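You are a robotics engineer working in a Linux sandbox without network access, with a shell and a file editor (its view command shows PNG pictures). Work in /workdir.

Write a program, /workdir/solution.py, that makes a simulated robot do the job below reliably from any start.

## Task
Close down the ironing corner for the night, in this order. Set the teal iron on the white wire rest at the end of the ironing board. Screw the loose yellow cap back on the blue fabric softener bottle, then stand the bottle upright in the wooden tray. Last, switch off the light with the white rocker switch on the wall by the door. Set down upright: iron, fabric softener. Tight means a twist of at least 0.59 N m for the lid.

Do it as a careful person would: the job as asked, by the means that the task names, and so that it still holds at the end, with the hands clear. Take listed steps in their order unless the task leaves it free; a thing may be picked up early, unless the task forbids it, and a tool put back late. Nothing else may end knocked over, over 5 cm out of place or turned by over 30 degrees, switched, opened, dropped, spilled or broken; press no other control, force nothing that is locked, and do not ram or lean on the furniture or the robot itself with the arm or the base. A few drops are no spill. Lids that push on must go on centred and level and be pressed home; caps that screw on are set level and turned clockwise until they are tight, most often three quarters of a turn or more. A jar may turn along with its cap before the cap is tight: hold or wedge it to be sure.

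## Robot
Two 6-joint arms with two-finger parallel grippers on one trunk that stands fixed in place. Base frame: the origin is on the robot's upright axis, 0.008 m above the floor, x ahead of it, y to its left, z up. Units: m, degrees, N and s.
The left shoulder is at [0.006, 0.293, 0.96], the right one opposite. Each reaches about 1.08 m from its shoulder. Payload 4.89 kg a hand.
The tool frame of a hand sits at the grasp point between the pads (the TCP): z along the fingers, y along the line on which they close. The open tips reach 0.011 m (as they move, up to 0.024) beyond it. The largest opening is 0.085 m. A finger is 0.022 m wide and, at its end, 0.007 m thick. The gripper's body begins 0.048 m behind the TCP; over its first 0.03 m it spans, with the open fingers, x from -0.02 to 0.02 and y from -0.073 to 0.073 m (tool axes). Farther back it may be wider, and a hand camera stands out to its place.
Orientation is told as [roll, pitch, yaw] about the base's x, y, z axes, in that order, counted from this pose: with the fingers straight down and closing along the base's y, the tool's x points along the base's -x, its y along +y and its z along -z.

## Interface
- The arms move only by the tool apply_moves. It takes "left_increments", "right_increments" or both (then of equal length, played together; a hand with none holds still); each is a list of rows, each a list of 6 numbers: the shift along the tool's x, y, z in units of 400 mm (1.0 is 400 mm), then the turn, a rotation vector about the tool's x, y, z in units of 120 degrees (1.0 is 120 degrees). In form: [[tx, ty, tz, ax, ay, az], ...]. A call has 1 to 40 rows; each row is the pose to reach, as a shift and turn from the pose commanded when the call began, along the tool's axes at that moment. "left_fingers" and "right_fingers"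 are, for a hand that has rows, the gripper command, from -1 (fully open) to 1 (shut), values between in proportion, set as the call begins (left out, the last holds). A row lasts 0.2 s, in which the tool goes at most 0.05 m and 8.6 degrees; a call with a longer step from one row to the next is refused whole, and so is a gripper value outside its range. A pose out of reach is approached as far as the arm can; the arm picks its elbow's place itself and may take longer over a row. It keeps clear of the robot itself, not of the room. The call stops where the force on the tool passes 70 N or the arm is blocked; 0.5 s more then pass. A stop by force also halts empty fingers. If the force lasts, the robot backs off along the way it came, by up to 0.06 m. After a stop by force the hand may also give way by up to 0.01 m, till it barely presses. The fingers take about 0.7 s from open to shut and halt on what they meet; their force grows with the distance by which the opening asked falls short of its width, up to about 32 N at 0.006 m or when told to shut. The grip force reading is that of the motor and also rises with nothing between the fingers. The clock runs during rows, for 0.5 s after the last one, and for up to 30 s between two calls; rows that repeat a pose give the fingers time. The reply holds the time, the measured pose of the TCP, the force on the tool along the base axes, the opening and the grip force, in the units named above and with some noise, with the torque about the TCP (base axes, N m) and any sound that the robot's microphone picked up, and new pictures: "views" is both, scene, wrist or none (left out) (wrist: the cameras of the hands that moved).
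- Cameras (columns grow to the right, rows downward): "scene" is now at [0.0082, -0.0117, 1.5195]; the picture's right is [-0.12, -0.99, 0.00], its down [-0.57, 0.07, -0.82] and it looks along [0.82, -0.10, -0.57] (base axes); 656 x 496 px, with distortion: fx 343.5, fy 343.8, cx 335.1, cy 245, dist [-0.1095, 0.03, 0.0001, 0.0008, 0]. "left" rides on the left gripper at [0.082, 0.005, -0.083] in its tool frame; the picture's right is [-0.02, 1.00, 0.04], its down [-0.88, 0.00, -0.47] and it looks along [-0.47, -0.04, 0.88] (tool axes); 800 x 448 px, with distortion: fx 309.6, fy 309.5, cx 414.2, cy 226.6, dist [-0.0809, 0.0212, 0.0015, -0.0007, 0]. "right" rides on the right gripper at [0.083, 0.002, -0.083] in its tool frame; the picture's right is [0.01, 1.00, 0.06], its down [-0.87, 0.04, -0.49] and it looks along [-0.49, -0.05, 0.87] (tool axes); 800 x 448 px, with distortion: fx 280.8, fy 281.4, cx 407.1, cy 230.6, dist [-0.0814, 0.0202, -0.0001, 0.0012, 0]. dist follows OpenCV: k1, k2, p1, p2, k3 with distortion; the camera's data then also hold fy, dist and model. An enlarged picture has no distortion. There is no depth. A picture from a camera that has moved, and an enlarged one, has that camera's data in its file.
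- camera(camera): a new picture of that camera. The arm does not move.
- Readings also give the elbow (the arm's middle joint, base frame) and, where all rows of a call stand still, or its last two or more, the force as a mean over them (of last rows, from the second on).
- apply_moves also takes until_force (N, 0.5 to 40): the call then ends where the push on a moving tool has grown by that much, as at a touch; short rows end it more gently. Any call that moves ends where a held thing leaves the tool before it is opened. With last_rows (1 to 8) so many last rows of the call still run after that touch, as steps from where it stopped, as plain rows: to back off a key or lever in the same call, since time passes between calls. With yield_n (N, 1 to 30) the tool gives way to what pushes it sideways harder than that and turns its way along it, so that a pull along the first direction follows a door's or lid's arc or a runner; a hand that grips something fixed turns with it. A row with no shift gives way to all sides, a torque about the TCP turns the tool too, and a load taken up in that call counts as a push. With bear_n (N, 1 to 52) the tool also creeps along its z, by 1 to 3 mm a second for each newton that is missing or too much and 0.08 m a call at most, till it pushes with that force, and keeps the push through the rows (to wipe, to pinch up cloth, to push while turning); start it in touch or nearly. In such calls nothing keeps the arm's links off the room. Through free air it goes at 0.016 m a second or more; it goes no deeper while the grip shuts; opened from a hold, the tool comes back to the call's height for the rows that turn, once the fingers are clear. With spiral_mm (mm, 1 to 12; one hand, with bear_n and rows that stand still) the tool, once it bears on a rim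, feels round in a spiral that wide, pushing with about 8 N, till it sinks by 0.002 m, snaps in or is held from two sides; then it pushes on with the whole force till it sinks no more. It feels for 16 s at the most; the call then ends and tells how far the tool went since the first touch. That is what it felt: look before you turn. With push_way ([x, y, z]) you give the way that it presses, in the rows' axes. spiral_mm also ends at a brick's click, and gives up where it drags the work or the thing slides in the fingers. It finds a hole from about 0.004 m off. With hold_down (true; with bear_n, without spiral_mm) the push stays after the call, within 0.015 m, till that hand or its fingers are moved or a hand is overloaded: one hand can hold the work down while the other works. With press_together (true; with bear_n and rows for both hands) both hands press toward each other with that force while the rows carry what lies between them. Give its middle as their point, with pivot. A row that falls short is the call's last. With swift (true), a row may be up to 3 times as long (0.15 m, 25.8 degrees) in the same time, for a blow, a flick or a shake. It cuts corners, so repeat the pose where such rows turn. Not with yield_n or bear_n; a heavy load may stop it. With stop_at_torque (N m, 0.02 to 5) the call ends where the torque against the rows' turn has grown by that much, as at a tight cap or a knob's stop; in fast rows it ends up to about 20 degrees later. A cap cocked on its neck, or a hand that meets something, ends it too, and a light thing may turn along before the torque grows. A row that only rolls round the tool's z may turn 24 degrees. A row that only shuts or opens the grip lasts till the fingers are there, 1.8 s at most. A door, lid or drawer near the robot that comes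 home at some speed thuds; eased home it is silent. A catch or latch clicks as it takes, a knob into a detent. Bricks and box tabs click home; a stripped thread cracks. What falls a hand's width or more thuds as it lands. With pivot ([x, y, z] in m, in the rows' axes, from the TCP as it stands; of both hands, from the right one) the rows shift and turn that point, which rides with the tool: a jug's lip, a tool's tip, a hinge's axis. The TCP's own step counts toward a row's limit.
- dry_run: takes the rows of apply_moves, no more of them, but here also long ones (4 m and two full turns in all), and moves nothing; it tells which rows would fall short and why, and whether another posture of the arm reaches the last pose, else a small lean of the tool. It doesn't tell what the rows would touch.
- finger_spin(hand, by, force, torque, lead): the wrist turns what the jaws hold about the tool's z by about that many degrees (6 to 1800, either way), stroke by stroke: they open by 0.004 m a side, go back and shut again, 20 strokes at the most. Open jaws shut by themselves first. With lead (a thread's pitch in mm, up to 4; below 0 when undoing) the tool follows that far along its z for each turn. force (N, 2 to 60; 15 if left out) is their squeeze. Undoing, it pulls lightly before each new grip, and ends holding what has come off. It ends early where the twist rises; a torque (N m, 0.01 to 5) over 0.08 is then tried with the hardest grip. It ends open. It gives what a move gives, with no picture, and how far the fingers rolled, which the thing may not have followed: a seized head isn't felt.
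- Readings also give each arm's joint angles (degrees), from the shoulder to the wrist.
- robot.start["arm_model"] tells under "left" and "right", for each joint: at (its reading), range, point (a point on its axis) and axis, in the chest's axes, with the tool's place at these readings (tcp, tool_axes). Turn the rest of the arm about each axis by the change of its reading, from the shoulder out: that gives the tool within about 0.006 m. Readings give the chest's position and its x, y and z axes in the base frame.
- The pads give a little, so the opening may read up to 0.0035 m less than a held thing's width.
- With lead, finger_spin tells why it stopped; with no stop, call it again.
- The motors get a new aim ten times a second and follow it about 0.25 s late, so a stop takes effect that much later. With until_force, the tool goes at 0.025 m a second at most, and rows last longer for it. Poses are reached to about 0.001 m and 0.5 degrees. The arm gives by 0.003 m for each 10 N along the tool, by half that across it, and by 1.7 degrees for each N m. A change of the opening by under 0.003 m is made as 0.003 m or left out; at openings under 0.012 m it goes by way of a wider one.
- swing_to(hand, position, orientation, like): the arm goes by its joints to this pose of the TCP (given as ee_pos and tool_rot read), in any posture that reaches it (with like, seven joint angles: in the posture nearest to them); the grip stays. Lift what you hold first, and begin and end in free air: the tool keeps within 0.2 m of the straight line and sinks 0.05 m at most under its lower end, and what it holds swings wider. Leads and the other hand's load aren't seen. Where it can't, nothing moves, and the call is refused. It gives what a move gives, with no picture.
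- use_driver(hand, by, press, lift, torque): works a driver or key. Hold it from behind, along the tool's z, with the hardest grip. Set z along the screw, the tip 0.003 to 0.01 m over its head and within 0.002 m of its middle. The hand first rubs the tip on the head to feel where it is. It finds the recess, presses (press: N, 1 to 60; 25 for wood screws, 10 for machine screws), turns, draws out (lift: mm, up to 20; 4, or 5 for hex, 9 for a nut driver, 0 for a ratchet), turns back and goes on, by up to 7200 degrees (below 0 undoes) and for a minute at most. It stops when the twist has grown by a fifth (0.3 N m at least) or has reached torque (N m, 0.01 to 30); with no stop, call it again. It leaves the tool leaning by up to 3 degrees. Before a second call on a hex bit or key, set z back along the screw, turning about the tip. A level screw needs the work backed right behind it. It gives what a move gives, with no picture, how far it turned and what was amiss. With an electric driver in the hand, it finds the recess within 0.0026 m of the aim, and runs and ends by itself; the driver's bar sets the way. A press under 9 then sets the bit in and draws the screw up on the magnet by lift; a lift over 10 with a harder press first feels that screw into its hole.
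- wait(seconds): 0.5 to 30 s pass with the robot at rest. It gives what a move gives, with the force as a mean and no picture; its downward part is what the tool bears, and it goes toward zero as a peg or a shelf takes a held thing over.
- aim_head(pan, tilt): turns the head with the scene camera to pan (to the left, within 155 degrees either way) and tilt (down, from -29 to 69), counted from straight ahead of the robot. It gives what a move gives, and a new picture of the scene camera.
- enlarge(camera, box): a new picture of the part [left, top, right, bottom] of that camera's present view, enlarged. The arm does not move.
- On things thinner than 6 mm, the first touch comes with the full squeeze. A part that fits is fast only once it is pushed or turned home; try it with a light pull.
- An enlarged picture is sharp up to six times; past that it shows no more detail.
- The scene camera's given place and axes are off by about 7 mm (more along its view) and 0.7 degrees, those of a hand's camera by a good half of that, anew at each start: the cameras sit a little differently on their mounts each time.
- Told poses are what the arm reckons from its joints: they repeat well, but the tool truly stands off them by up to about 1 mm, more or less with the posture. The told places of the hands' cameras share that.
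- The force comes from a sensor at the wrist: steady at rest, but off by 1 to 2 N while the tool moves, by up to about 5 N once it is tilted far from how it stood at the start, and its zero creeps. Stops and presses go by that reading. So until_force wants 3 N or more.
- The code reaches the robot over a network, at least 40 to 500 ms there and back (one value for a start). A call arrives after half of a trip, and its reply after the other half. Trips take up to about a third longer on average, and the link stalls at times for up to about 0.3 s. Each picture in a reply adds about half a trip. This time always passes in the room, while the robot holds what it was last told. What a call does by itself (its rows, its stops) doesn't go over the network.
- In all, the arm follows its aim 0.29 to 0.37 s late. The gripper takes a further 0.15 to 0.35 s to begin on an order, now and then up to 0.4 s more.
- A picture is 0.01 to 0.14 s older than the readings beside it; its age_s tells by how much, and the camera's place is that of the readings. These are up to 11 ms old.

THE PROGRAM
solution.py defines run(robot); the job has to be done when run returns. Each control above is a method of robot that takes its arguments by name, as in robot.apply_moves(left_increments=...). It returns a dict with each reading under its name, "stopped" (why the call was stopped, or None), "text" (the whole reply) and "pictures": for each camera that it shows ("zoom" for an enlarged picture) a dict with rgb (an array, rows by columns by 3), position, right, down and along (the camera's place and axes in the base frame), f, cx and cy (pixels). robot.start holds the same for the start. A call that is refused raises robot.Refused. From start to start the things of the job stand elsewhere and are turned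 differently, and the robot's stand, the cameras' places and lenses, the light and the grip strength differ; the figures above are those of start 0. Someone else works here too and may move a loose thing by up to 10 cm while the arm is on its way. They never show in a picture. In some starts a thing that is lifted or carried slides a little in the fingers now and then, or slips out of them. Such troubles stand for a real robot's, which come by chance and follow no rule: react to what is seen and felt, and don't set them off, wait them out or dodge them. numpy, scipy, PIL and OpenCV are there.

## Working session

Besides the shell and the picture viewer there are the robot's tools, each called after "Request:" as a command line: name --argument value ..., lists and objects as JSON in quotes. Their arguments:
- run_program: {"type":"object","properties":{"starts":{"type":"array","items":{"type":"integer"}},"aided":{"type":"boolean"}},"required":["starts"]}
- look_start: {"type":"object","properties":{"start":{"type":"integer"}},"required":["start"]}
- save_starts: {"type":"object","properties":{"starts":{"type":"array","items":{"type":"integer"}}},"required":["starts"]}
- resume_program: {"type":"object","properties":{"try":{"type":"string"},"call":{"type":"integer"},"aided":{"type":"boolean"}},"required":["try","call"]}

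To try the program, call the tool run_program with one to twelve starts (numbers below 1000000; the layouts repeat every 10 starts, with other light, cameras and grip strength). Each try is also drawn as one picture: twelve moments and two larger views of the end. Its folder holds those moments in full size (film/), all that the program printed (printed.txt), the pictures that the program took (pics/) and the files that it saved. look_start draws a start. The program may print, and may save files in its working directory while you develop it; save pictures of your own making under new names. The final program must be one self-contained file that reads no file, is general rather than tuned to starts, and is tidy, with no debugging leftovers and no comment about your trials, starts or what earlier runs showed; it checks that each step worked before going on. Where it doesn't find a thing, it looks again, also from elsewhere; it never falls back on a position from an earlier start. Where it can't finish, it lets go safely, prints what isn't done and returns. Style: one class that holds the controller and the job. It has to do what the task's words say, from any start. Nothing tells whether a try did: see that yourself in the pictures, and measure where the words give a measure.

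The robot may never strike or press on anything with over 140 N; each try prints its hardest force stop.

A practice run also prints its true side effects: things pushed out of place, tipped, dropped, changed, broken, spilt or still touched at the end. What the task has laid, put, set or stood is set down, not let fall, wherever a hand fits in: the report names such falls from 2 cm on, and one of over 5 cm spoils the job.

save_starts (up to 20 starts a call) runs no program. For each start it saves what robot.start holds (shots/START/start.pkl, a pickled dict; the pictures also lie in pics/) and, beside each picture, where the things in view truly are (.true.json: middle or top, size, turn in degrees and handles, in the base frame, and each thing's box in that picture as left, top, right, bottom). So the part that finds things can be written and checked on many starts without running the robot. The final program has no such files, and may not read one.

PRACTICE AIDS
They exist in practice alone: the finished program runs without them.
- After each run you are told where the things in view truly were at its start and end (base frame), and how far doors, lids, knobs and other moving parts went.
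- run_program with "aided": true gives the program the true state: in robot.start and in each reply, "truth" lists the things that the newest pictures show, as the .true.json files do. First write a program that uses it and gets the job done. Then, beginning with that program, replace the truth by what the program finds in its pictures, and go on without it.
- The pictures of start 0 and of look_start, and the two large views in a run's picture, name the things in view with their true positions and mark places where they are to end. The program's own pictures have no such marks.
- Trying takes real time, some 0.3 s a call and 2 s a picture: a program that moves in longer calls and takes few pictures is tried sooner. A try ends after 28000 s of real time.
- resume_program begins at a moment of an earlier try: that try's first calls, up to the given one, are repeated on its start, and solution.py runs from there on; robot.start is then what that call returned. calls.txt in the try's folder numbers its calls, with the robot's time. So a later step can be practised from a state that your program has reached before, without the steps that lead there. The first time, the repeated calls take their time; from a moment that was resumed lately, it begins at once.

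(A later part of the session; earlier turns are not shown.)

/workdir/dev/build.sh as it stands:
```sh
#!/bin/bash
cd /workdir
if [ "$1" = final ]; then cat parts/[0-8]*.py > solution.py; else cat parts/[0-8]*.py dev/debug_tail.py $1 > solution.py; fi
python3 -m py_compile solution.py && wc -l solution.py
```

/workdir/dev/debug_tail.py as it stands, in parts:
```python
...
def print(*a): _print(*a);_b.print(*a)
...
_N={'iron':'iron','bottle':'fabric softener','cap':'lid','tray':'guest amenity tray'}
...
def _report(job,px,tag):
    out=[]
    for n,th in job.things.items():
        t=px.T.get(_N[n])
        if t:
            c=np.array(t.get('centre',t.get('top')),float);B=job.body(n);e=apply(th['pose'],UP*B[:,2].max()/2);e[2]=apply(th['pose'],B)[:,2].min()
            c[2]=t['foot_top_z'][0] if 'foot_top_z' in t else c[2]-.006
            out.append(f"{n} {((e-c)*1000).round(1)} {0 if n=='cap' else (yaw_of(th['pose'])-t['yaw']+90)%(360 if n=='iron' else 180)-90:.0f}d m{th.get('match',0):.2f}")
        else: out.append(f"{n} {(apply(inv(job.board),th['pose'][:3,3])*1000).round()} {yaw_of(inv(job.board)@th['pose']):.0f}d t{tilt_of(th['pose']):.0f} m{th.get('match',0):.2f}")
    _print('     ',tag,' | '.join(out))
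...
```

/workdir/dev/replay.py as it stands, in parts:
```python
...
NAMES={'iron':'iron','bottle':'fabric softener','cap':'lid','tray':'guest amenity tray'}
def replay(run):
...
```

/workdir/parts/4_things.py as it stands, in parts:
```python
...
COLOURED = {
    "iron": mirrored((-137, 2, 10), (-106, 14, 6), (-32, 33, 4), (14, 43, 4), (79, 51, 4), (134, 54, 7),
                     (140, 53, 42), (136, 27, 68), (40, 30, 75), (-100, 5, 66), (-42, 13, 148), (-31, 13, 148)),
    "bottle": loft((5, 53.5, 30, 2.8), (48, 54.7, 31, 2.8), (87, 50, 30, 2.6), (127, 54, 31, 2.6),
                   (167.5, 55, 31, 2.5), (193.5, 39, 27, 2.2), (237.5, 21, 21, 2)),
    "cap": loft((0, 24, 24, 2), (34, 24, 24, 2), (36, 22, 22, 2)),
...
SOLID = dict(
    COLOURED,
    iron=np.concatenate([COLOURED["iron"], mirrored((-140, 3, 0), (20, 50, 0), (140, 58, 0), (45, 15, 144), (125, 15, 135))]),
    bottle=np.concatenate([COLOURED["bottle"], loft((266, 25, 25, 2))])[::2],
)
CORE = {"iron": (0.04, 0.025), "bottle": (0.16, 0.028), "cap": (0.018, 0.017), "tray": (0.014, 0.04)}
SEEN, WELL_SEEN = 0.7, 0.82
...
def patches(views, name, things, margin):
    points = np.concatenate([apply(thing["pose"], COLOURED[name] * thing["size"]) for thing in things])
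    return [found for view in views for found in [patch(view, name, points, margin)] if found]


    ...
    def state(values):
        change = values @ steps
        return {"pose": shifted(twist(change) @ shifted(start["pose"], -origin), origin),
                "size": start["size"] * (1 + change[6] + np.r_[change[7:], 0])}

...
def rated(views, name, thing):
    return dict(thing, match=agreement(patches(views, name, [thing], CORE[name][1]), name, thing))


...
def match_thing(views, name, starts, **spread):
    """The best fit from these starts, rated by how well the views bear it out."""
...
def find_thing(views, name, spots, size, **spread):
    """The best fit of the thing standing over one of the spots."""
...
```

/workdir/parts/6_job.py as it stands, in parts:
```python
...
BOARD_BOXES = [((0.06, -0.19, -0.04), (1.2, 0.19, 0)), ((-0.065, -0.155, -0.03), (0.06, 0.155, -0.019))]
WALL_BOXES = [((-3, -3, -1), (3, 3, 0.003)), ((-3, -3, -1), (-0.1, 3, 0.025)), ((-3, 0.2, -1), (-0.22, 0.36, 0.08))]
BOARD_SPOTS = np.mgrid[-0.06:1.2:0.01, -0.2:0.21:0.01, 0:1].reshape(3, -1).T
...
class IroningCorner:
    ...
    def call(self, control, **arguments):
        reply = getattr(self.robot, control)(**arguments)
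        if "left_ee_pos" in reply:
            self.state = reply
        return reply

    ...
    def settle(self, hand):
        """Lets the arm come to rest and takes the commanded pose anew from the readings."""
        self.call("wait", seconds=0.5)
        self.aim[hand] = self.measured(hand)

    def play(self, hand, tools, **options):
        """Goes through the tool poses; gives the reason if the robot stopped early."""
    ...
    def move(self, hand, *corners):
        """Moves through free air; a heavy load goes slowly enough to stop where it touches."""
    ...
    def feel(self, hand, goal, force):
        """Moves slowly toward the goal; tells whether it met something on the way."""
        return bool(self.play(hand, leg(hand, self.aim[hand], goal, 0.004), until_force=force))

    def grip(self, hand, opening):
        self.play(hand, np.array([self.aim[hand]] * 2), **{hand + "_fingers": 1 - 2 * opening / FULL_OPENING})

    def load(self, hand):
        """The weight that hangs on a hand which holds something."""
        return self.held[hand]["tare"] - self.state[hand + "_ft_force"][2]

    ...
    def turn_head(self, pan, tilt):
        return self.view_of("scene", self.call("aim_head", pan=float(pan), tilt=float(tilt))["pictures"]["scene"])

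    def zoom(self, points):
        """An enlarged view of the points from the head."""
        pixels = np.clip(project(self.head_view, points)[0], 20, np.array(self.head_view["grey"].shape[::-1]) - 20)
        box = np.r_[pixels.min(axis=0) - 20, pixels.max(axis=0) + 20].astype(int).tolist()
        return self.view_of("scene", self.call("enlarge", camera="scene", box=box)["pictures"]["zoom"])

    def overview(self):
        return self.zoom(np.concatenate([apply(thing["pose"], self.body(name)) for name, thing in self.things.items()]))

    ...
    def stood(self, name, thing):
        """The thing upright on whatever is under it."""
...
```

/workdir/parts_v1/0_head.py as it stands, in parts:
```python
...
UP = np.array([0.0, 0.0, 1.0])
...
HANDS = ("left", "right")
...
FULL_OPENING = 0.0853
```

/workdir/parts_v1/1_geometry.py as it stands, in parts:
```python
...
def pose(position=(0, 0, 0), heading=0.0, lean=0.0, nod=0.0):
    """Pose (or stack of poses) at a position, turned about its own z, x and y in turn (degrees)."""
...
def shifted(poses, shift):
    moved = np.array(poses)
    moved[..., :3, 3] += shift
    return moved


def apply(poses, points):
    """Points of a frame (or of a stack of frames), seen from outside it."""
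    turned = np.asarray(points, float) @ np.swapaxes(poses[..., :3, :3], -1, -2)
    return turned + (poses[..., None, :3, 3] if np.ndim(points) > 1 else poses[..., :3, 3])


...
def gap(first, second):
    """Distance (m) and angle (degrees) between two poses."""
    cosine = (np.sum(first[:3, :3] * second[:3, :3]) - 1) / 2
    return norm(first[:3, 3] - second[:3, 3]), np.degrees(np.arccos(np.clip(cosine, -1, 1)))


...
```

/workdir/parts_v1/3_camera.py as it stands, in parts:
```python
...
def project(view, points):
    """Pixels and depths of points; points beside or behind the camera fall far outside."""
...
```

View /workdir/v/a.png

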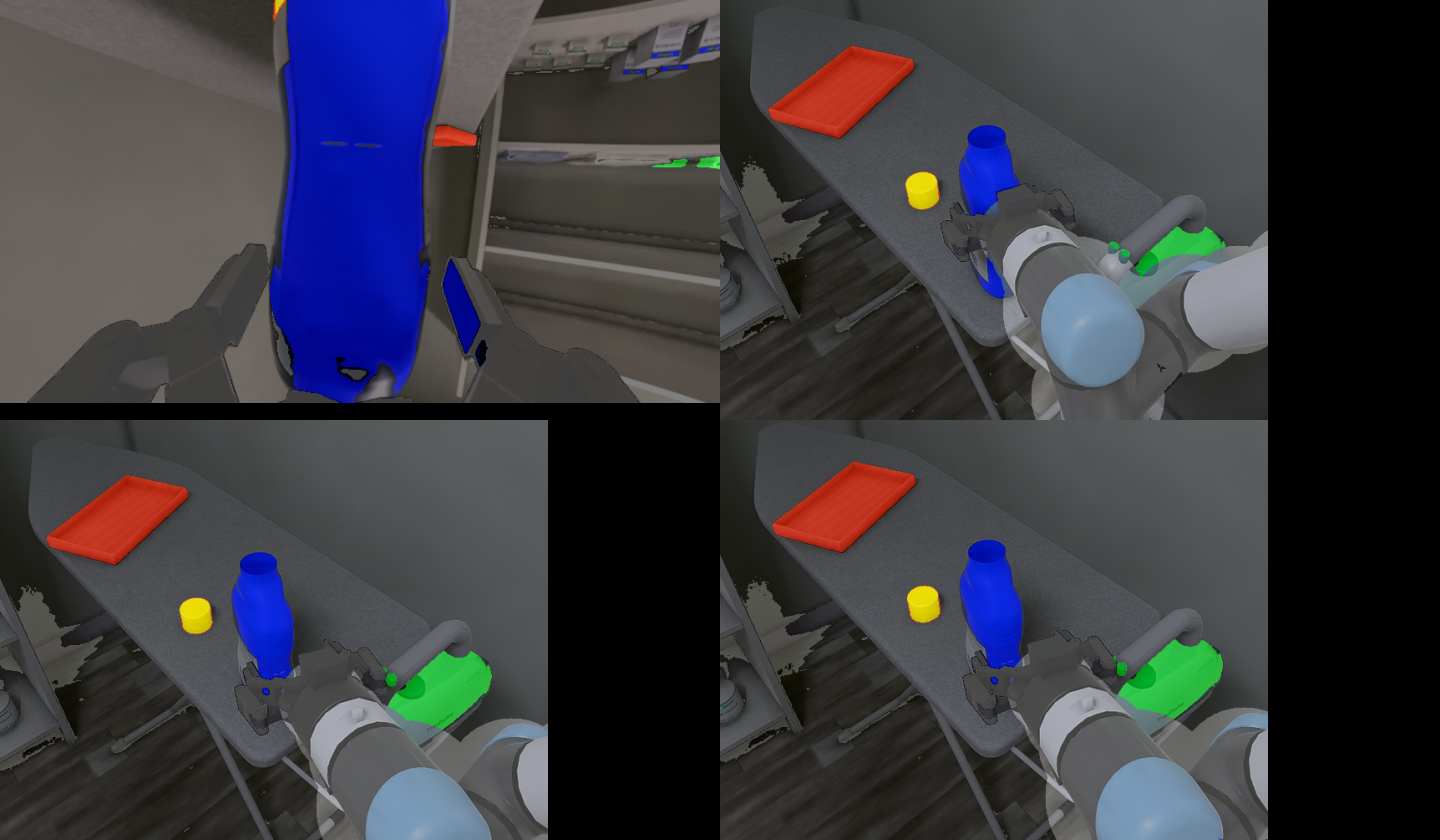

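```bash
cd /workdir; cat > dev/t_moved.py <<'E'
exec(open('dev/replay.py').read())
rng=np.random.default_rng(0)
def share(views,name,th):
    pts=apply(th['pose'],COLOURED[name]*th['size'])
    return max([ (f['hull']&~f['hidden']).sum()/max(1,cv2.contourArea(cv2.convexHull(np.clip(project(f['view'],pts)[0],-3000,3000).astype(np.float32)))) for f in patches(views,name,[th],CORE[name][1])],default=0)
rows=[]
for run in sys.argv[2:]:
    try: job,P=replay(run)
    except Exception as e: print(run,e);continue
    if job.board is None: continue
    sizes={n:job.things.get(n,{'size':np.ones(3)})['size'] for n in NAMES};capped=False
    for k,(i,c,mk,T,s) in enumerate(P):
        if c!='zoom' or i<37 or k>=len(P)-1: continue
        V=[mk()]
        if P[k-1][0]==i-1 and P[k-1][1] in HANDS: V.insert(0,P[k-1][2]())
        elif rng.random()<.7: continue
        for n,tn in NAMES.items():
            t=T.get(tn)
            if not t: continue
            if n=='cap' and t['centre'][2]>job.board[2,3]+.03: continue
            if n!='tray' and t['foot_top_z'][0]>job.board[2,3]+.009: continue
            th=job.stood(n,{'pose':pose(t.get('centre',t.get('top')),t['yaw']),'size':sizes[n]})
            for d in (0,rng.choice([.015,.025,.05,.1])):
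                a=rng.random()*6.28;known=rated(V,n,dict(th,pose=shifted(th['pose'],(d or .0015)*np.array([np.cos(a),np.sin(a),0]))))
                thing=match_thing(V,n,[known])
                if thing['match']<WELL_SEEN:
                    found=find_thing(V,n,apply(job.board,BOARD_SPOTS),known['size'],rise=0.004)
                    if found['match']>thing['match']+.04: thing=match_thing(V,n,[job.stood(n,found)])
                shift=norm(apply(thing['pose'],SOLID[n])-apply(known['pose'],SOLID[n]),axis=1).max()
                rows.append(dict(run=run,i=i,n=n,d=d,nv=len(V),km=known['match'],m=thing['match'],shift=shift,share=share(V,n,thing),err=gap(thing['pose'],th['pose'])[0],ang=gap(thing['pose'],th['pose'])[1],file=V[-1]['file']))
    pickle.dump(rows,open(sys.argv[1],'wb'))
E
(timeout 550 python3 dev/t_moved.py /tmp/m1.pkl 017_start45 015_start20 015_start21 015_start22 015_start23 015_start24 015_start30 > /tmp/m1.txt 2>&1 &
timeout 550 python3 dev/t_moved.py /tmp/m2.pkl 017_start48 015_start25 015_start27 015_start28 015_start29 015_start31 > /tmp/m2.txt 2>&1; wait); cat /tmp/m1.txt /tmp/m2.txt
cat > /tmp/b.py <<'E'
import pickle,numpy as np
R=pickle.load(open('/tmp/m1.pkl','rb'))+pickle.load(open('/tmp/m2.pkl','rb'));print(len(R))
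def f(r): return f"{r['run']} {r['i']} {r['n']} d{r['d']} nv{r['nv']} km{r['km']:.2f} m{r['m']:.2f} shift{r['shift']*1000:.0f} share{r['share']:.2f} err{r['err']*1000:.0f} ang{r['ang']:.0f}"
print('still, largest gains')
for r in sorted([r for r in R if r['d']==0 and r['shift']>.012 and r['m']>.7],key=lambda r:r['km']-r['m'])[:25]: print(f(r))
for n in ('iron','bottle','cap','tray'):
  for d in (0,.015,.025,.05,.1):
    X=[r for r in R if r['n']==n and r['d']==d]
    mv=[r for r in X if r['shift']>.012 and r['m']>.7 and r['m']>r['km']+.08]
    print(n,d,len(X),'unseen',sum(r['m']<=.7 for r in X),'moved',len(mv),'bad',sum(r['err']>.008 for r in mv),'| weighted',sum((r['m']-r['km'])*min(r['share'],1)>.07 for r in mv),sum((r['m']-r['km'])*min(r['share'],1)>.07 and r['err']>.008 for r in mv))
E
python3 /tmp/b.py
```

```text
015_start20 [Errno 2] No such file or directory: 'runs/015_start20/log.pkl'
015_start21 [Errno 2] No such file or directory: 'runs/015_start21/log.pkl'
015_start22 [Errno 2] No such file or directory: 'runs/015_start22/log.pkl'
015_start23 [Errno 2] No such file or directory: 'runs/015_start23/log.pkl'
015_start24 [Errno 2] No such file or directory: 'runs/015_start24/log.pkl'
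015_start30 [Errno 2] No such file or directory: 'runs/015_start30/log.pkl'
015_start25 [Errno 2] No such file or directory: 'runs/015_start25/log.pkl'
015_start27 [Errno 2] No such file or directory: 'runs/015_start27/log.pkl'
015_start28 [Errno 2] No such file or directory: 'runs/015_start28/log.pkl'
015_start29 [Errno 2] No such file or directory: 'runs/015_start29/log.pkl'
015_start31 [Errno 2] No such file or directory: 'runs/015_start31/log.pkl'
382
still, largest gains
017_start45 151 iron d0 nv2 km0.66 m0.81 shift38 share0.17 err13 ang9
017_start45 133 iron d0 nv2 km0.68 m0.80 shift36 share0.17 err14 ang9
017_start45 119 iron d0 nv2 km0.69 m0.81 shift38 share0.17 err10 ang10
017_start45 159 iron d0 nv2 km0.69 m0.81 shift35 share0.17 err14 ang9
017_start45 155 iron d0 nv2 km0.69 m0.81 shift35 share0.17 err14 ang9
iron 0 51 unseen 1 moved 5 bad 5 | weighted 0 0
iron 0.015 16 unseen 0 moved 14 bad 1 | weighted 13 0
iron 0.025 9 unseen 0 moved 8 bad 0 | weighted 8 0
iron 0.05 16 unseen 3 moved 13 bad 0 | weighted 13 0
iron 0.1 10 unseen 0 moved 10 bad 1 | weighted 9 0
bottle 0 49 unseen 0 moved 0 bad 0 | weighted 0 0
bottle 0.015 13 unseen 0 moved 13 bad 0 | weighted 11 0
bottle 0.025 9 unseen 0 moved 9 bad 0 | weighted 9 0
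bottle 0.05 17 unseen 0 moved 17 bad 1 | weighted 16 1
bottle 0.1 10 unseen 1 moved 9 bad 0 | weighted 9 0
cap 0 38 unseen 0 moved 0 bad 0 | weighted 0 0
cap 0.015 11 unseen 0 moved 11 bad 0 | weighted 11 0
cap 0.025 8 unseen 0 moved 8 bad 0 | weighted 8 0
cap 0.05 10 unseen 0 moved 10 bad 0 | weighted 10 0
cap 0.1 9 unseen 0 moved 9 bad 0 | weighted 9 0
tray 0 53 unseen 3 moved 0 bad 0 | weighted 0 0
tray 0.015 6 unseen 0 moved 5 bad 0 | weighted 3 0
tray 0.025 4 unseen 1 moved 3 bad 0 | weighted 3 0
tray 0.05 27 unseen 2 moved 25 bad 0 | weighted 25 0
tray 0.1 16 unseen 0 moved 16 bad 5 | weighted 16 5
```

```bash
cd /workdir; cp /tmp/m1.pkl /tmp/m3.pkl; cp /tmp/m2.pkl /tmp/m4.pkl
(timeout 560 python3 dev/t_moved.py /tmp/m1.pkl 016_start41 016_start42 016_start43 016_start44 016_start26 > /tmp/m1.txt 2>&1 &
timeout 560 python3 dev/t_moved.py /tmp/m2.pkl 016_start46 016_start47 016_start49 016_start1040 016_start50051 > /tmp/m2.txt 2>&1; wait); cat /tmp/m1.txt /tmp/m2.txt
sed -i "s#^R=.*#R=sum([pickle.load(open(f'/tmp/m{k}.pkl','rb')) for k in (1,2,3,4)],[]);print(len(R))#" /tmp/b.py
cat >> /tmp/b.py <<'E'
print('moved but bad')
for r in R:
    if r['d'] and r['m']>.7 and r['err']>.008: print(f(r))
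E
python3 /tmp/b.py
```

```text
826
still, largest gains
016_start43 46 cap d0 nv1 km0.46 m0.92 shift18 share0.98 err18 ang0
016_start46 62 cap d0 nv2 km0.47 m0.91 shift20 share0.96 err19 ang0
016_start46 90 cap d0 nv2 km0.48 m0.91 shift19 share0.96 err19 ang0
016_start46 58 cap d0 nv2 km0.50 m0.92 shift18 share0.97 err19 ang0
016_start42 66 cap d0 nv2 km0.52 m0.92 shift13 share0.97 err12 ang0
016_start46 85 cap d0 nv2 km0.53 m0.90 shift17 share0.95 err19 ang0
016_start42 94 cap d0 nv2 km0.54 m0.91 shift12 share0.96 err12 ang0
016_start49 103 iron d0 nv2 km0.68 m0.93 shift38 share1.04 err36 ang1
016_start49 69 iron d0 nv2 km0.68 m0.94 shift38 share1.04 err35 ang1
016_start43 46 bottle d0 nv1 km0.71 m0.96 shift21 share0.95 err17 ang3
016_start49 99 iron d0 nv2 km0.69 m0.93 shift39 share1.05 err37 ang0
016_start49 76 iron d0 nv2 km0.70 m0.93 shift36 share1.04 err36 ang1
016_start41 47 tray d0 nv2 km0.70 m0.86 shift368 share0.43 err89 ang179
017_start45 151 iron d0 nv2 km0.66 m0.81 shift38 share0.17 err13 ang9
016_start43 46 tray d0 nv1 km0.76 m0.92 shift28 share1.11 err29 ang0
016_start42 129 tray d0 nv2 km0.78 m0.91 shift27 share0.89 err24 ang1
016_start47 43 tray d0 nv2 km0.76 m0.89 shift12 share0.43 err11 ang1
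017_start45 133 iron d0 nv2 km0.68 m0.80 shift36 share0.17 err14 ang9
016_start49 57 bottle d0 nv2 km0.64 m0.76 shift122 share0.91 err15 ang175
017_start45 119 iron d0 nv2 km0.69 m0.81 shift38 share0.17 err10 ang10
017_start45 159 iron d0 nv2 km0.69 m0.81 shift35 share0.17 err14 ang9
016_start42 47 bottle d0 nv2 km0.84 m0.96 shift14 share0.92 err12 ang2
017_start45 155 iron d0 nv2 km0.69 m0.81 shift35 share0.17 err14 ang9
016_start41 129 tray d0 nv2 km0.82 m0.94 shift21 share0.62 err16 ang2
016_start43 46 iron d0 nv1 km0.83 m0.94 shift20 share1.04 err16 ang1
iron 0 109 unseen 1 moved 10 bad 10 | weighted 5 5
iron 0.015 26 unseen 0 moved 21 bad 3 | weighted 20 2
iron 0.025 22 unseen 0 moved 20 bad 4 | weighted 20 4
iron 0.05 32 unseen 3 moved 29 bad 5 | weighted 29 5
iron 0.1 29 unseen 0 moved 29 bad 6 | weighted 28 5
bottle 0 99 unseen 0 moved 4 bad 4 | weighted 4 4
bottle 0.015 22 unseen 0 moved 21 bad 2 | weighted 17 1
bottle 0.025 25 unseen 0 moved 25 bad 5 | weighted 23 5
bottle 0.05 28 unseen 0 moved 28 bad 4 | weighted 27 4
bottle 0.1 24 unseen 1 moved 23 bad 3 | weighted 23 3
cap 0 87 unseen 4 moved 9 bad 7 | weighted 9 7
cap 0.015 19 unseen 1 moved 16 bad 3 | weighted 16 3
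cap 0.025 23 unseen 1 moved 22 bad 7 | weighted 22 7
cap 0.05 23 unseen 1 moved 22 bad 3 | weighted 22 3
cap 0.1 22 unseen 1 moved 21 bad 5 | weighted 21 5
tray 0 118 unseen 3 moved 6 bad 6 | weighted 5 5
tray 0.015 22 unseen 0 moved 14 bad 3 | weighted 12 3
tray 0.025 20 unseen 1 moved 17 bad 7 | weighted 17 7
tray 0.05 47 unseen 2 moved 45 bad 13 | weighted 45 13
tray 0.1 29 unseen 0 moved 28 bad 15 | weighted 28 15
moved but bad
016_start41 42 tray d0.05 nv2 km0.73 m0.88 shift54 share1.06 err12 ang1
016_start41 47 bottle d0.025 nv2 km0.47 m0.95 shift33 share0.94 err10 ang0
016_start41 47 tray d0.1 nv2 km0.86 m0.87 shift12 share0.43 err90 ang1
016_start41 66 tray d0.05 nv2 km0.60 m0.89 shift44 share1.10 err8 ang0
016_start41 94 tray d0.1 nv2 km0.42 m0.87 shift98 share1.08 err12 ang1
016_start41 106 tray d0.015 nv2 km0.63 m0.88 shift32 share0.98 err15 ang1
016_start42 42 bottle d0.05 nv2 km0.54 m0.90 shift44 share0.92 err10 ang1
016_start42 42 tray d0.05 nv2 km0.60 m0.90 shift50 share1.13 err13 ang1
016_start42 47 iron d0.015 nv2 km0.76 m0.95 shift22 share1.01 err9 ang0
016_start42 47 bottle d0.025 nv2 km0.80 m0.96 shift22 share0.92 err12 ang2
016_start42 47 tray d0.1 nv2 km0.44 m0.92 shift102 share0.20 err16 ang3
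016_start42 59 tray d0.1 nv2 km0.45 m0.90 shift385 share1.13 err10 ang180
016_start42 66 cap d0.1 nv2 km0.00 m0.92 shift132 share0.97 err12 ang49
016_start42 66 tray d0.015 nv2 km0.71 m0.90 shift27 share1.13 err10 ang1
016_start42 89 cap d0.025 nv2 km0.19 m0.90 shift35 share0.96 err12 ang0
016_start42 94 cap d0.05 nv2 km0.00 m0.92 shift81 share0.96 err12 ang49
016_start42 106 tray d0.025 nv2 km0.66 m0.88 shift32 share1.07 err11 ang2
016_start42 129 tray d0.05 nv2 km0.67 m0.91 shift31 share0.89 err24 ang1
016_start43 44 iron d0.025 nv2 km0.72 m0.93 shift30 share1.04 err15 ang2
016_start43 44 bottle d0.025 nv2 km0.78 m0.90 shift17 share0.99 err10 ang1
016_start43 44 tray d0.05 nv2 km0.66 m0.84 shift31 share0.75 err27 ang3
016_start43 46 iron d0.1 nv1 km0.54 m0.94 shift85 share1.04 err16 ang1
016_start43 46 bottle d0.015 nv1 km0.72 m0.96 shift33 share0.95 err17 ang3
016_start43 46 cap d0.015 nv1 km0.30 m0.92 shift24 share0.98 err18 ang0
016_start43 46 tray d0.025 nv1 km0.68 m0.91 shift44 share1.11 err28 ang0
016_start26 45 iron d0.025 nv2 km0.67 m0.88 shift34 share1.01 err9 ang0
016_start26 45 tray d0.025 nv2 km0.73 m0.91 shift26 share0.41 err11 ang2
016_start26 105 iron d0.1 nv2 km0.25 m0.82 shift92 share1.00 err18 ang3
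016_start46 39 tray d0.05 nv2 km0.61 m0.86 shift46 share1.10 err11 ang2
016_start46 45 iron d0.1 nv2 km0.49 m0.89 shift83 share1.02 err21 ang2
016_start46 45 bottle d0.025 nv2 km0.62 m0.85 shift16 share0.98 err10 ang2
016_start46 45 tray d0.1 nv2 km0.54 m0.89 shift380 share0.32 err19 ang179
016_start46 58 iron d0.1 nv2 km0.17 m0.85 shift110 share1.02 err12 ang1
016_start46 58 cap d0.025 nv2 km0.34 m0.92 shift33 share0.96 err19 ang0
016_start46 62 iron d0.1 nv2 km0.38 m0.85 shift92 share1.02 err10 ang1
016_start46 62 cap d0.1 nv2 km0.00 m0.91 shift109 share0.96 err19 ang34
016_start46 85 cap d0.025 nv2 km0.13 m0.90 shift42 share0.95 err19 ang0
016_start46 90 iron d0.05 nv2 km0.58 m0.84 shift59 share1.01 err9 ang1
016_start46 90 cap d0.025 nv2 km0.35 m0.91 shift37 share0.96 err19 ang0
016_start46 102 tray d0.015 nv2 km0.78 m0.80 shift307 share1.07 err10 ang179
016_start46 109 tray d0.05 nv2 km0.62 m0.81 shift343 share1.07 err10 ang179
016_start47 38 tray d0.1 nv2 km0.25 m0.89 shift368 share1.05 err15 ang180
016_start47 43 tray d0.1 nv2 km0.09 m0.89 shift92 share0.43 err11 ang1
016_start47 55 bottle d0.1 nv2 km0.42 m0.90 shift110 share0.94 err9 ang21
016_start47 55 cap d0.1 nv2 km0.00 m0.96 shift127 share1.02 err10 ang51
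016_start47 62 cap d0.05 nv2 km0.00 m0.95 shift80 share1.01 err10 ang51
016_start47 85 cap d0.015 nv2 km0.69 m0.95 shift9 share1.00 err10 ang0
016_start47 85 tray d0.05 nv2 km0.61 m0.87 shift55 share1.11 err10 ang0
016_start47 90 cap d0.025 nv2 km0.43 m0.96 shift18 share1.01 err10 ang0
016_start47 90 tray d0.025 nv2 km0.79 m0.87 shift22 share1.13 err10 ang1
016_start47 102 cap d0.05 nv2 km0.06 m0.90 shift43 share1.02 err9 ang0
016_start47 125 cap d0.015 nv2 km0.38 m0.97 shift21 share1.01 err10 ang0
016_start47 125 tray d0.05 nv2 km0.54 m0.94 shift50 share1.04 err9 ang1
016_start49 52 bottle d0.1 nv2 km0.39 m0.80 shift194 share0.90 err13 ang175
016_start49 52 tray d0.015 nv2 km0.77 m0.78 shift23 share1.00 err20 ang6
016_start49 57 bottle d0.1 nv2 km0.10 m0.76 shift179 share0.91 err15 ang175
016_start49 57 tray d0.05 nv2 km0.15 m0.80 shift45 share0.48 err11 ang1
016_start49 69 iron d0.025 nv2 km0.54 m0.94 shift61 share1.04 err34 ang1
016_start49 69 tray d0.025 nv2 km0.64 m0.78 shift315 share0.98 err9 ang179
016_start49 76 iron d0.05 nv2 km0.49 m0.86 shift70 share1.01 err27 ang3
016_start49 76 tray d0.1 nv2 km0.57 m0.78 shift379 share0.99 err12 ang179
016_start49 99 iron d0.05 nv2 km0.60 m0.94 shift55 share1.04 err35 ang1
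016_start49 99 tray d0.1 nv2 km0.65 m0.80 shift93 share0.97 err13 ang1
016_start49 103 iron d0.015 nv2 km0.58 m0.93 shift48 share1.04 err35 ang1
016_start49 103 tray d0.015 nv2 km0.80 m0.79 shift15 share0.98 err11 ang4
016_start49 115 bottle d0.05 nv2 km0.37 m0.81 shift59 share1.02 err11 ang1
016_start49 115 tray d0.025 nv2 km0.65 m0.80 shift308 share0.96 err10 ang178
016_start1040 83 bottle d0.05 nv2 km0.32 m0.92 shift48 share1.04 err15 ang2
016_start1040 83 tray d0.025 nv2 km0.74 m0.91 shift24 share1.09 err9 ang1
016_start1040 118 tray d0.1 nv2 km0.51 m0.95 shift393 share0.69 err11 ang178
016_start50051 38 tray d0.025 nv2 km0.80 m0.88 shift16 share1.10 err13 ang1
016_start50051 43 iron d0.05 nv2 km0.61 m0.94 shift49 share1.04 err9 ang0
016_start50051 43 tray d0.1 nv2 km0.33 m0.82 shift105 share0.51 err68 ang4
016_start50051 55 iron d0.025 nv2 km0.81 m0.94 shift20 share1.05 err9 ang0
016_start50051 55 cap d0.015 nv2 km0.45 m0.95 shift20 share1.02 err11 ang0
016_start50051 62 bottle d0.025 nv2 km0.58 m0.94 shift35 share0.95 err8 ang4
016_start50051 62 cap d0.025 nv2 km0.43 m0.95 shift18 share1.01 err11 ang0
016_start50051 62 tray d0.05 nv2 km0.65 m0.91 shift48 share1.13 err8 ang1
016_start50051 85 iron d0.05 nv2 km0.62 m0.94 shift42 share1.04 err8 ang0
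016_start50051 85 cap d0.1 nv2 km0.00 m0.94 shift132 share1.01 err11 ang52
016_start50051 90 cap d0.1 nv2 km0.00 m0.94 shift124 share1.01 err11 ang52
016_start50051 90 tray d0.015 nv2 km0.76 m0.92 shift26 share1.11 err9 ang2
016_start50051 102 bottle d0.015 nv2 km0.78 m0.96 shift11 share0.33 err9 ang0
016_start50051 102 cap d0.015 nv2 km0.63 m0.95 shift11 share1.01 err9 ang0
016_start50051 102 tray d0.05 nv2 km0.45 m0.76 shift38 share1.00 err72 ang0
016_start50051 125 bottle d0.015 nv2 km0.68 m0.95 shift21 share0.05 err9 ang0
016_start50051 125 cap d0.025 nv2 km0.08 m0.95 shift29 share1.01 err9 ang0
016_start50051 125 tray d0.05 nv2 km0.51 m0.95 shift58 share0.68 err11 ang1
017_start45 52 tray d0.1 nv2 km0.39 m0.89 shift89 share0.98 err15 ang0
017_start45 85 tray d0.1 nv2 km0.41 m0.89 shift93 share1.05 err10 ang0
017_start45 104 tray d0.1 nv1 km0.51 m0.85 shift84 share1.03 err18 ang0
017_start45 111 iron d0.015 nv2 km0.67 m0.74 shift44 share0.29 err14 ang8
017_start45 115 tray d0.1 nv2 km0.39 m0.85 shift90 share1.02 err12 ang1
017_start45 119 iron d0.1 nv2 km0.35 m0.77 shift354 share0.14 err42 ang137
017_start45 133 iron d0.025 nv2 km0.69 m0.73 shift14 share0.17 err25 ang3
017_start45 151 iron d0.015 nv2 km0.69 m0.80 shift39 share0.17 err15 ang8
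017_start45 215 bottle d0.05 nv1 km0.46 m0.97 shift40 share0.82 err27 ang0
017_start48 196 tray d0.1 nv2 km0.55 m0.85 shift79 share0.72 err22 ang0
```

```bash
cd /workdir; cat dev/hook_truth.py; sed -n '158,172p' runs/017_start45/calls.txt; python3 - <<'E'
import pickle
L=pickle.load(open('runs/017_start45/log.pkl','rb'))
for i in (166,170): print(L[i][2]['text'][:2500]);print('---')
print([x for x in L[160][2]['truth'] if x['name']=='lid'] if isinstance(L[160][2]['truth'],list) else L[160][2]['truth'])
E
```

```text
def _true_survey(job,px):
    job.park()
    job.turn_head(0,40)
    T=px.T
    r=T['ironing board iron rest'];a=T['laundry light switch']['axis']
    job.board=pose(np.array(r['top'])+[0,0,0.019],(r['yaw']+np.degrees(np.arctan2(a[1],a[0])))/2)
    job.zoom(apply(job.board,np.array([[0.25,0.0,0],[0.42,0.2,0.1]])))
    for n,k in _N.items():
        t=T.get(k) or {'centre':apply(job.board,[0.337,0.1,0]).tolist(),'yaw':0}
        job.things[n]={'pose':pose(t.get('centre',t.get('top'))[:2]+[job.board[2,3]],t['yaw']),'size':np.ones(3)}
    job.things['tray']['size'][:2]=np.array(T[_N['tray']]['size'][:2])/[0.242,0.158]
    job.switch=pose(T['laundry light switch']['pivot'],yaw_of(job.board),-90)@pose([0,0,-.004])
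    job.boxes += [(job.board, *box) for box in BOARD_BOXES];job.walls += [(job.switch, *box) for box in WALL_BOXES]
158 272.6 s camera
159 272.9 s enlarge
160 275.7 s apply_moves
161 281.4 s apply_moves
162 285.0 s apply_moves
163 286.2 s apply_moves
164 288.8 s apply_moves
165 290.0 s wait
166 295.8 s apply_moves
167 296.9 s wait
168 299.8 s apply_moves
169 300.9 s wait
170 329.2 s finger_spin
171 330.4 s wait
172 331.9 s apply_moves
time_s: 295.8
left_ee_pos: [0.5203, 0.054, 1.1357]
left_tool_rot: [0.1, 0.1, -29.9]
left_ft_force: [0.5, -0.1, 0.8]
left_mean force: [-0.22, 0.02, 5.42]
left_wrist_torque: [-0.03, 0.03, 0.01]
left_grip_width: 0.0492
left_finger_force: 28.9
left_joint angles: [25.4, 11.0, 0.0, 78.9, 89.8, 90.1, -4.6]
left_elbow: [0.13, 0.379, 1.3771]
right_ee_pos: [0.5035, 0.0468, 1.0215]
right_tool_rot: [0.4, -70.0, 22.4]
right_ft_force: [1.8, -2.8, 3.8]
right_mean force: [2.38, -2.87, 3.64]
right_wrist_torque: [-0.06, 0.43, 0.44]
right_grip_width: 0.0636
right_finger_force: 28.4
right_joint angles: [40.8, 25.3, 0.0, 122.8, 217.2, 106.9, 6.5]
right_elbow: [0.1929, -0.2961, 1.344]
left joints allow a turn about the tool's z of: [170.0, -180.0]
the left tool went since the first touch: [-0.0011, -0.0018, -0.0294]
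chest position: [0.0, -0.0002, 0.9601]
chest axes: [[1.0, 0.0, 0.0], [0.0, 1.0, 0.0001], [0.0, -0.0001, 1.0]]
head pan, tilt: [0.1, 40.0]
stopped in row 5 (left hand): it sank and bears again, or is held from two sides; the commanded pose is now the measured one
---
time_s: 329.2
left_ee_pos: [0.5205, 0.0536, 1.1333]
left_tool_rot: [-0.2, -0.2, -61.3]
left_ft_force: [0.4, -0.1, -1.0]
left_mean force: [0.17, -0.19, -0.66]
left_wrist_torque: [0.01, 0.08, 0.02]
left_grip_width: 0.0732
left_finger_force: 0.2
left_joint angles: [25.2, 10.9, 0.0, 79.4, 90.3, 89.7, -36.1]
left_elbow: [0.13, 0.379, 1.3771]
right_ee_pos: [0.5041, 0.0472, 1.0217]
right_tool_rot: [0.3, -70.0, 22.5]
right_ft_force: [3.2, -0.2, 3.9]
right_mean force: [3.65, -0.15, 3.92]
right_wrist_torque: [-0.1, 0.6, 0.45]
right_grip_width: 0.064
right_finger_force: 28.4
right_joint angles: [40.8, 25.4, 0.0, 122.7, 217.1, 106.9, 6.5]
right_elbow: [0.1929, -0.2961, 1.344]
chest position: [0.0, 0.0, 0.9601]
chest axes: [[1.0, 0.0, 0.0], [0.0, 1.0, -0.0001], [0.0, 0.0001, 1.0]]
head pan, tilt: [0.1, 40.0]
fingers rolled: 248.0
strokes: 4
stopped: the twist at the wrist rose to the torque asked for
---
[{'name': 'lid', 'centre': [0.662, 0.18, 0.893], 'size': [0.05, 0.05, 0.036], 'yaw': 43.0, 'tilt': 0, 'foot_top_z': [0.875, 0.911]}]
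```

```bash
cd /workdir; cat > dev/hook_base.py <<'E'

def _restore(job,px,run):
    job.__dict__.update(_p.load(open(f'/workdir/runs/{run}/job.pkl','rb')))
    job.boxes += [(job.board, *box) for box in BOARD_BOXES];job.walls += [(job.switch, *box) for box in WALL_BOXES]
    job.turn_head(0,40)
    job.things.setdefault('cap',{'size':np.ones(3),'pose':job.board@pose((.34,.1,0))})
    job.overview()
    for n,k in _N.items():
        t=px.T.get(k)
        if t: job.things[n]=job.stood(n,dict(job.things[n],pose=pose(t.get('centre',t.get('top')),t['yaw'])))
E
cat dev/hook_base.py > dev/h.py; cat >> dev/h.py <<'E'
def _hook(job,px):
    _restore(job,px,'017_start45')
    h='left';home=job.aim[h].copy()
    for z in (0.05,0.1,0.15,0.2,0.25,0.29,0.29,0.29):
        job.move(h,shifted(job.aim[h],0.02*UP),shifted(home,z*UP))
        job.grip(h,0.05);job.grip(h,FULL_OPENING);job.call('wait',seconds=1.5);job.overview()
        t=px.T['lid'];print(z,t)
        if t['tilt']>5 or t['centre'][2]<0.8: break
        g=home.copy();g[:2,3]=t['centre'][:2];job.move(h,shifted(g,0.06*UP),g);job.grip(h,0)
    job.run=lambda:0
E
dev/build.sh dev/h.py
```

```text
1218 solution.py
```

Request:
resume_program --try "017_start45" --call 160 --aided true

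```text
start 45: the program ran to its end; ended at 331 s after 35 calls; force stops 0; side effects: fabric softener is still touched; fabric softener/cap was dropped, not set down; picture: runs/018_start45/film.png
truly, at the start (base frame, m): iron middle [0.583, -0.01, 0.95], turned -36.0 degrees; ironing board iron rest top [0.482, -0.126, 0.856], turned 43.0 degrees; fabric softener middle [0.799, -0.041, 1.006], turned 38.0 degrees; guest amenity tray top [0.961, 0.38, 0.881], turned -21.0 degrees; laundry light switch middle [0.667, -0.36, 1.196], turned to 12.0 degrees (shut -12.0, open 12.0)
truly, at the end (base frame, m): iron middle [0.473, -0.129, 0.932], turned -47.0 degrees; ironing board iron rest top [0.482, -0.126, 0.856], turned 43.0 degrees; fabric softener middle [0.52, 0.054, 1.006], turned 26.0 degrees; guest amenity tray top [0.961, 0.38, 0.881], turned -21.0 degrees; laundry light switch middle [0.667, -0.36, 1.196], turned to 12.0 degrees (shut -12.0, open 12.0); lid middle [0.654, 0.147, 0.905], turned 28.0 degrees; iron heat dial middle [0.484, -0.14, 0.935], turned to 0.0 degrees (shut 0.0, open 270.0); ironing board middle [0.89, 0.255, 0.434], turned 43.0 degrees; guest amenity tray middle [0.961, 0.38, 0.888], turned -21.0 degrees
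truly, parts that move: laundry light switch turns from -12 (shut) to 12 (open) degrees: 12 at the start, 12 to 12 on the way, 12 at the end; iron heat dial turns from 0 (shut) to 270 (open) degrees: 0 at the start, 0 to 0 on the way, 0 at the end
0.05 {'name': 'lid', 'centre': [0.662, 0.179, 0.893], 'size': [0.05, 0.05, 0.036], 'yaw': 42.0, 'tilt': 0, 'foot_top_z': [0.875, 0.911]}
0.1 {'name': 'lid', 'centre': [0.662, 0.179, 0.893], 'size': [0.05, 0.05, 0.036], 'yaw': 39.0, 'tilt': 0, 'foot_top_z': [0.875, 0.911]}
0.15 {'name': 'lid', 'centre': [0.661, 0.179, 0.893], 'size': [0.05, 0.05, 0.036], 'yaw': 39.0, 'tilt': 0, 'foot_top_z': [0.875, 0.911]}
0.2 {'name': 'lid', 'centre': [0.654, 0.147, 0.905], 'size': [0.05, 0.05, 0.036], 'yaw': 28.0, 'tilt': 47, 'foot_top_z': [0.867, 0.943]}
cpu 0 calls 35 pictures 6
```

```bash
cd /workdir; ls runs/018_start45/pics | grep png | tail -3; tail -12 runs/018_start45/debug.txt | cut -c1-200; cp runs/018_start45/pics/$(ls runs/018_start45/pics | grep png | tail -1) v/a.png
```

```text
209_zoom.png
219_zoom.png
229_zoom.png
      TRUE lid [0.661, 0.179, 1.043] -> [0.661, 0.179, 0.893] yaw 39.0 39.0 tilt 0
   # 23 310.9 left {'left_fingers': -0.17233294255568588} [0.6614, 0.1789, 1.0522] F [-0.6, -0.5, -0.7] w 0.0504  {'heard': 'thud'}
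   # 24 312.7 left {'left_fingers': -1.0} [0.6614, 0.1789, 1.0522] F [-0.1, -0.3, -0.8] w 0.0852  
0.15 {'name': 'lid', 'centre': [0.661, 0.179, 0.893], 'size': [0.05, 0.05, 0.036], 'yaw': 39.0, 'tilt': 0, 'foot_top_z': [0.875, 0.911]}
   # 29 320.9 left {'left_fingers': 1.0} [0.6612, 0.1792, 0.9024] F [-0.2, 0.1, -0.1] w 0.0488  
      TRUE lid [0.661, 0.179, 0.893] -> [0.661, 0.179, 0.912] yaw 39.0 39.0 tilt 0
      TRUE lid [0.661, 0.179, 0.912] -> [0.661, 0.179, 1.092] yaw 39.0 39.0 tilt 0
      TRUE lid [0.661, 0.179, 1.092] -> [0.654, 0.147, 0.905] yaw 39.0 28.0 tilt 47
   # 32 326.5 left {'left_fingers': -0.17233294255568588} [0.6614, 0.179, 1.1018] F [0.4, -0.5, -0.8] w 0.0496  {'heard': 'thud'}
   # 33 328.3 left {'left_fingers': -1.0} [0.6613, 0.179, 1.1018] F [0.1, -0.5, -0.9] w 0.0852  
0.2 {'name': 'lid', 'centre': [0.654, 0.147, 0.905], 'size': [0.05, 0.05, 0.036], 'yaw': 28.0, 'tilt': 47, 'foot_top_z': [0.867, 0.943]}
cpu 0 calls 35 pictures 6
```

View /workdir/v/a.png

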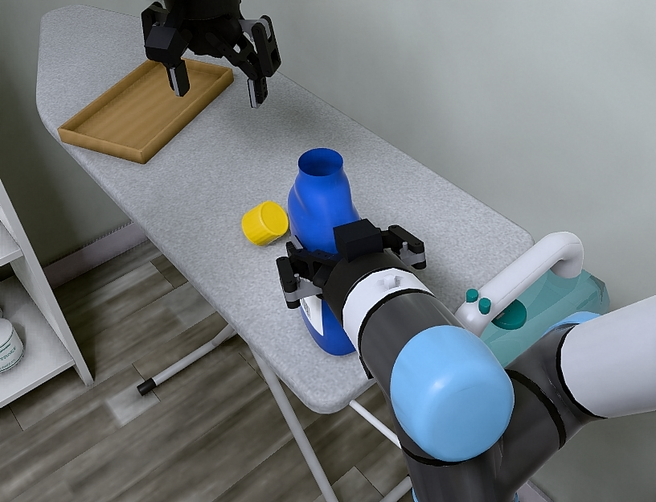

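```bash
cd /workdir; python3 - <<'E'
import glob,cv2
print([round(float(cv2.imread(z[-1]).mean()/cv2.imread(z[-2]).mean()),2) for r in sorted(glob.glob('runs/01[567]_*')) for z in [sorted(glob.glob(r+'/pics/*zoom.png'))]])
E
cat dev/hook_base.py > dev/h.py; cat >> dev/h.py <<'E'
def _hook(job,px):
    _restore(job,px,'017_start45')
    h='left'
    def spin(**k):
        r=job.call('finger_spin',hand=h,**k);job.settle(h);job.overview()
        print(k,r['stopped'],r['fingers rolled'],r['left_ee_pos'],r['left_grip_width'],r['left_ft_force'],r.get('heard'),px.T['lid']['centre'])
    spin(by=900,force=15,torque=0.8,lead=3)
    spin(by=-360,force=25,lead=-3)
    job.grip(h,0);print(job.feel(h,shifted(job.aim[h],0.01*UP),8),job.state['left_ee_pos'])
    print(job.feel(h,shifted(job.aim[h],-0.03*UP),4),job.state['left_ee_pos'])
    job.play(h,np.array([job.aim[h]]*10),bear_n=10)
    spin(by=900,force=15,torque=0.8,lead=3)
    spin(by=200,force=15,torque=1.2,lead=3)
    spin(by=200,force=15,torque=2.5,lead=3)
    job.run=lambda:0
E
dev/build.sh dev/h.py
```

```text
[0.01, 0.01, 0.01, 0.01, 0.0, 0.02, 0.01, 0.01, 0.0, 0.02, 0.01, 0.0, 1.01, 1.0, 1.01, 1.0, 1.01, 1.0, 1.01, 1.0, 1.0, 1.03, 1.02, 1.01, 0.0, 0.0]
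1223 solution.py
```

Request:
resume_program --try "017_start45" --call 171 --aided true

```text
start 45: the program ran to its end; ended at 444 s after 24 calls; force stops 0; side effects: fabric softener is still touched; picture: runs/019_start45/film.png
truly, at the start (base frame, m): iron middle [0.583, -0.01, 0.95], turned -36.0 degrees; ironing board iron rest top [0.482, -0.126, 0.856], turned 43.0 degrees; fabric softener middle [0.799, -0.041, 1.006], turned 38.0 degrees; guest amenity tray top [0.961, 0.38, 0.881], turned -21.0 degrees; laundry light switch middle [0.667, -0.36, 1.196], turned to 12.0 degrees (shut -12.0, open 12.0)
truly, at the end (base frame, m): iron middle [0.473, -0.129, 0.932], turned -47.0 degrees; fabric softener middle [0.53, 0.057, 1.006], turned 17.0 degrees; guest amenity tray top [0.961, 0.38, 0.881], turned -21.0 degrees; laundry light switch middle [0.667, -0.36, 1.196], turned to 12.0 degrees (shut -12.0, open 12.0); lid middle [0.53, 0.058, 1.123], turned 104.0 degrees; iron heat dial middle [0.484, -0.14, 0.935], turned to 0.0 degrees (shut 0.0, open 270.0)
truly, parts that move: laundry light switch turns from -12 (shut) to 12 (open) degrees: 12 at the start, 12 to 12 on the way, 12 at the end; iron heat dial turns from 0 (shut) to 270 (open) degrees: 0 at the start, 0 to 0 on the way, 0 at the end
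{'by': 900, 'force': 15, 'torque': 0.8, 'lead': 3} the twist at the wrist rose to the torque asked for 0.0 [0.521, 0.0551, 1.1353] 0.0728 [0.1, 0.1, -0.4] None [0.522, 0.055, 1.123]
{'by': -360, 'force': 25, 'lead': -3} it turns too hard, or the strokes slip, at about 1.13 N m -4.0 [0.523, 0.0564, 1.1364] 0.0728 [0.2, -0.7, -0.2] None [0.524, 0.056, 1.123]
True [0.5234, 0.0569, 1.1368]
True [0.5234, 0.057, 1.137]
{'by': 900, 'force': 15, 'torque': 0.8, 'lead': 3} the twist at the wrist rose to the torque asked for 0.0 [0.5266, 0.0571, 1.1381] 0.0728 [0.3, -0.2, -0.3] None [0.528, 0.058, 1.123]
{'by': 200, 'force': 15, 'torque': 1.2, 'lead': 3} the twist at the wrist rose to the torque asked for 30.0 [0.5295, 0.0608, 1.1399] 0.0724 [0.6, -0.2, -0.8] None [0.528, 0.058, 1.123]
{'by': 200, 'force': 15, 'torque': 2.5, 'lead': 3} None 200.0 [0.5292, 0.0592, 1.1436] 0.0736 [0.2, -0.8, -0.5] None [0.53, 0.058, 1.123]
cpu 0 calls 24 pictures 7
```

```bash
cd /workdir; tail -1 runs/018_start45/calls.txt; cat dev/hook_base.py > dev/h.py; cat >> dev/h.py <<'E'
def _hook(job,px):
    _restore(job,px,'017_start45')
    h='left';home=job.aim[h].copy()
    z=float(open('/workdir/dev/arg').read())
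    job.move(h,shifted(job.aim[h],0.02*UP),shifted(home,z*UP))
    job.grip(h,0.05)
    for w in (0.5,2,4,8):
        job.call('wait',seconds=w);job.overview();t=px.T['lid'];print(z,t['centre'],t['tilt'])
    job.run=lambda:0
E
sed -i "s#z=float.*#z=0.27#" dev/h.py; dev/build.sh dev/h.py
```

```text
195 330.7 s enlarge
1217 solution.py
```

Request:
resume_program --try "017_start45" --call 160 --aided true

```text
start 45: the program ran to its end; ended at 302 s after 13 calls; force stops 0; side effects: fabric softener is still touched; picture: runs/020_start45/film.png
truly, at the start (base frame, m): iron middle [0.583, -0.01, 0.95], turned -36.0 degrees; ironing board iron rest top [0.482, -0.126, 0.856], turned 43.0 degrees; fabric softener middle [0.799, -0.041, 1.006], turned 38.0 degrees; guest amenity tray top [0.961, 0.38, 0.881], turned -21.0 degrees; laundry light switch middle [0.667, -0.36, 1.196], turned to 12.0 degrees (shut -12.0, open 12.0)
truly, at the end (base frame, m): iron middle [0.473, -0.129, 0.932], turned -47.0 degrees; fabric softener middle [0.52, 0.054, 1.006], turned 26.0 degrees; guest amenity tray top [0.961, 0.38, 0.881], turned -21.0 degrees; laundry light switch middle [0.667, -0.36, 1.196], turned to 12.0 degrees (shut -12.0, open 12.0); iron heat dial middle [0.484, -0.14, 0.935], turned to 0.0 degrees (shut 0.0, open 270.0); lid middle [0.662, 0.179, 0.893], turned 40.0 degrees; ironing board middle [0.89, 0.255, 0.434], turned 43.0 degrees
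truly, parts that move: laundry light switch turns from -12 (shut) to 12 (open) degrees: 12 at the start, 12 to 12 on the way, 12 at the end; iron heat dial turns from 0 (shut) to 270 (open) degrees: 0 at the start, 0 to 0 on the way, 0 at the end
0.27 [0.662, 0.179, 0.893] 0
0.27 [0.662, 0.179, 0.893] 0
0.27 [0.662, 0.179, 0.893] 0
0.27 [0.662, 0.179, 0.893] 0
cpu 0 calls 13 pictures 6
```

```bash
cd /workdir; sed -i "s#z=0.27#z=0.21#" dev/h.py; dev/build.sh dev/h.py
```

```text
1217 solution.py
```

Request:
resume_program --try "017_start45" --call 160 --aided true

```text
start 45: the program ran to its end; ended at 301 s after 13 calls; force stops 0; side effects: fabric softener is still touched; picture: runs/021_start45/film.png
truly, at the start (base frame, m): iron middle [0.583, -0.01, 0.95], turned -36.0 degrees; ironing board iron rest top [0.482, -0.126, 0.856], turned 43.0 degrees; fabric softener middle [0.799, -0.041, 1.006], turned 38.0 degrees; guest amenity tray top [0.961, 0.38, 0.881], turned -21.0 degrees; laundry light switch middle [0.667, -0.36, 1.196], turned to 12.0 degrees (shut -12.0, open 12.0)
truly, at the end (base frame, m): iron middle [0.473, -0.129, 0.932], turned -47.0 degrees; fabric softener middle [0.52, 0.054, 1.006], turned 26.0 degrees; guest amenity tray top [0.961, 0.38, 0.881], turned -21.0 degrees; laundry light switch middle [0.667, -0.36, 1.196], turned to 12.0 degrees (shut -12.0, open 12.0); iron heat dial middle [0.484, -0.14, 0.935], turned to 0.0 degrees (shut 0.0, open 270.0); lid middle [0.662, 0.179, 0.893], turned 40.0 degrees; ironing board middle [0.89, 0.255, 0.434], turned 43.0 degrees; guest amenity tray middle [0.961, 0.38, 0.888], turned -21.0 degrees
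truly, parts that move: laundry light switch turns from -12 (shut) to 12 (open) degrees: 12 at the start, 12 to 12 on the way, 12 at the end; iron heat dial turns from 0 (shut) to 270 (open) degrees: 0 at the start, 0 to 0 on the way, 0 at the end
0.21 [0.662, 0.179, 0.893] 0
0.21 [0.662, 0.179, 0.893] 0
0.21 [0.662, 0.179, 0.893] 0
0.21 [0.662, 0.179, 0.893] 0
cpu 0 calls 13 pictures 6
```

```bash
cd /workdir; sed -i "s#z=0.21#z=0.29#" dev/h.py; dev/build.sh dev/h.py
```

```text
1217 solution.py
```

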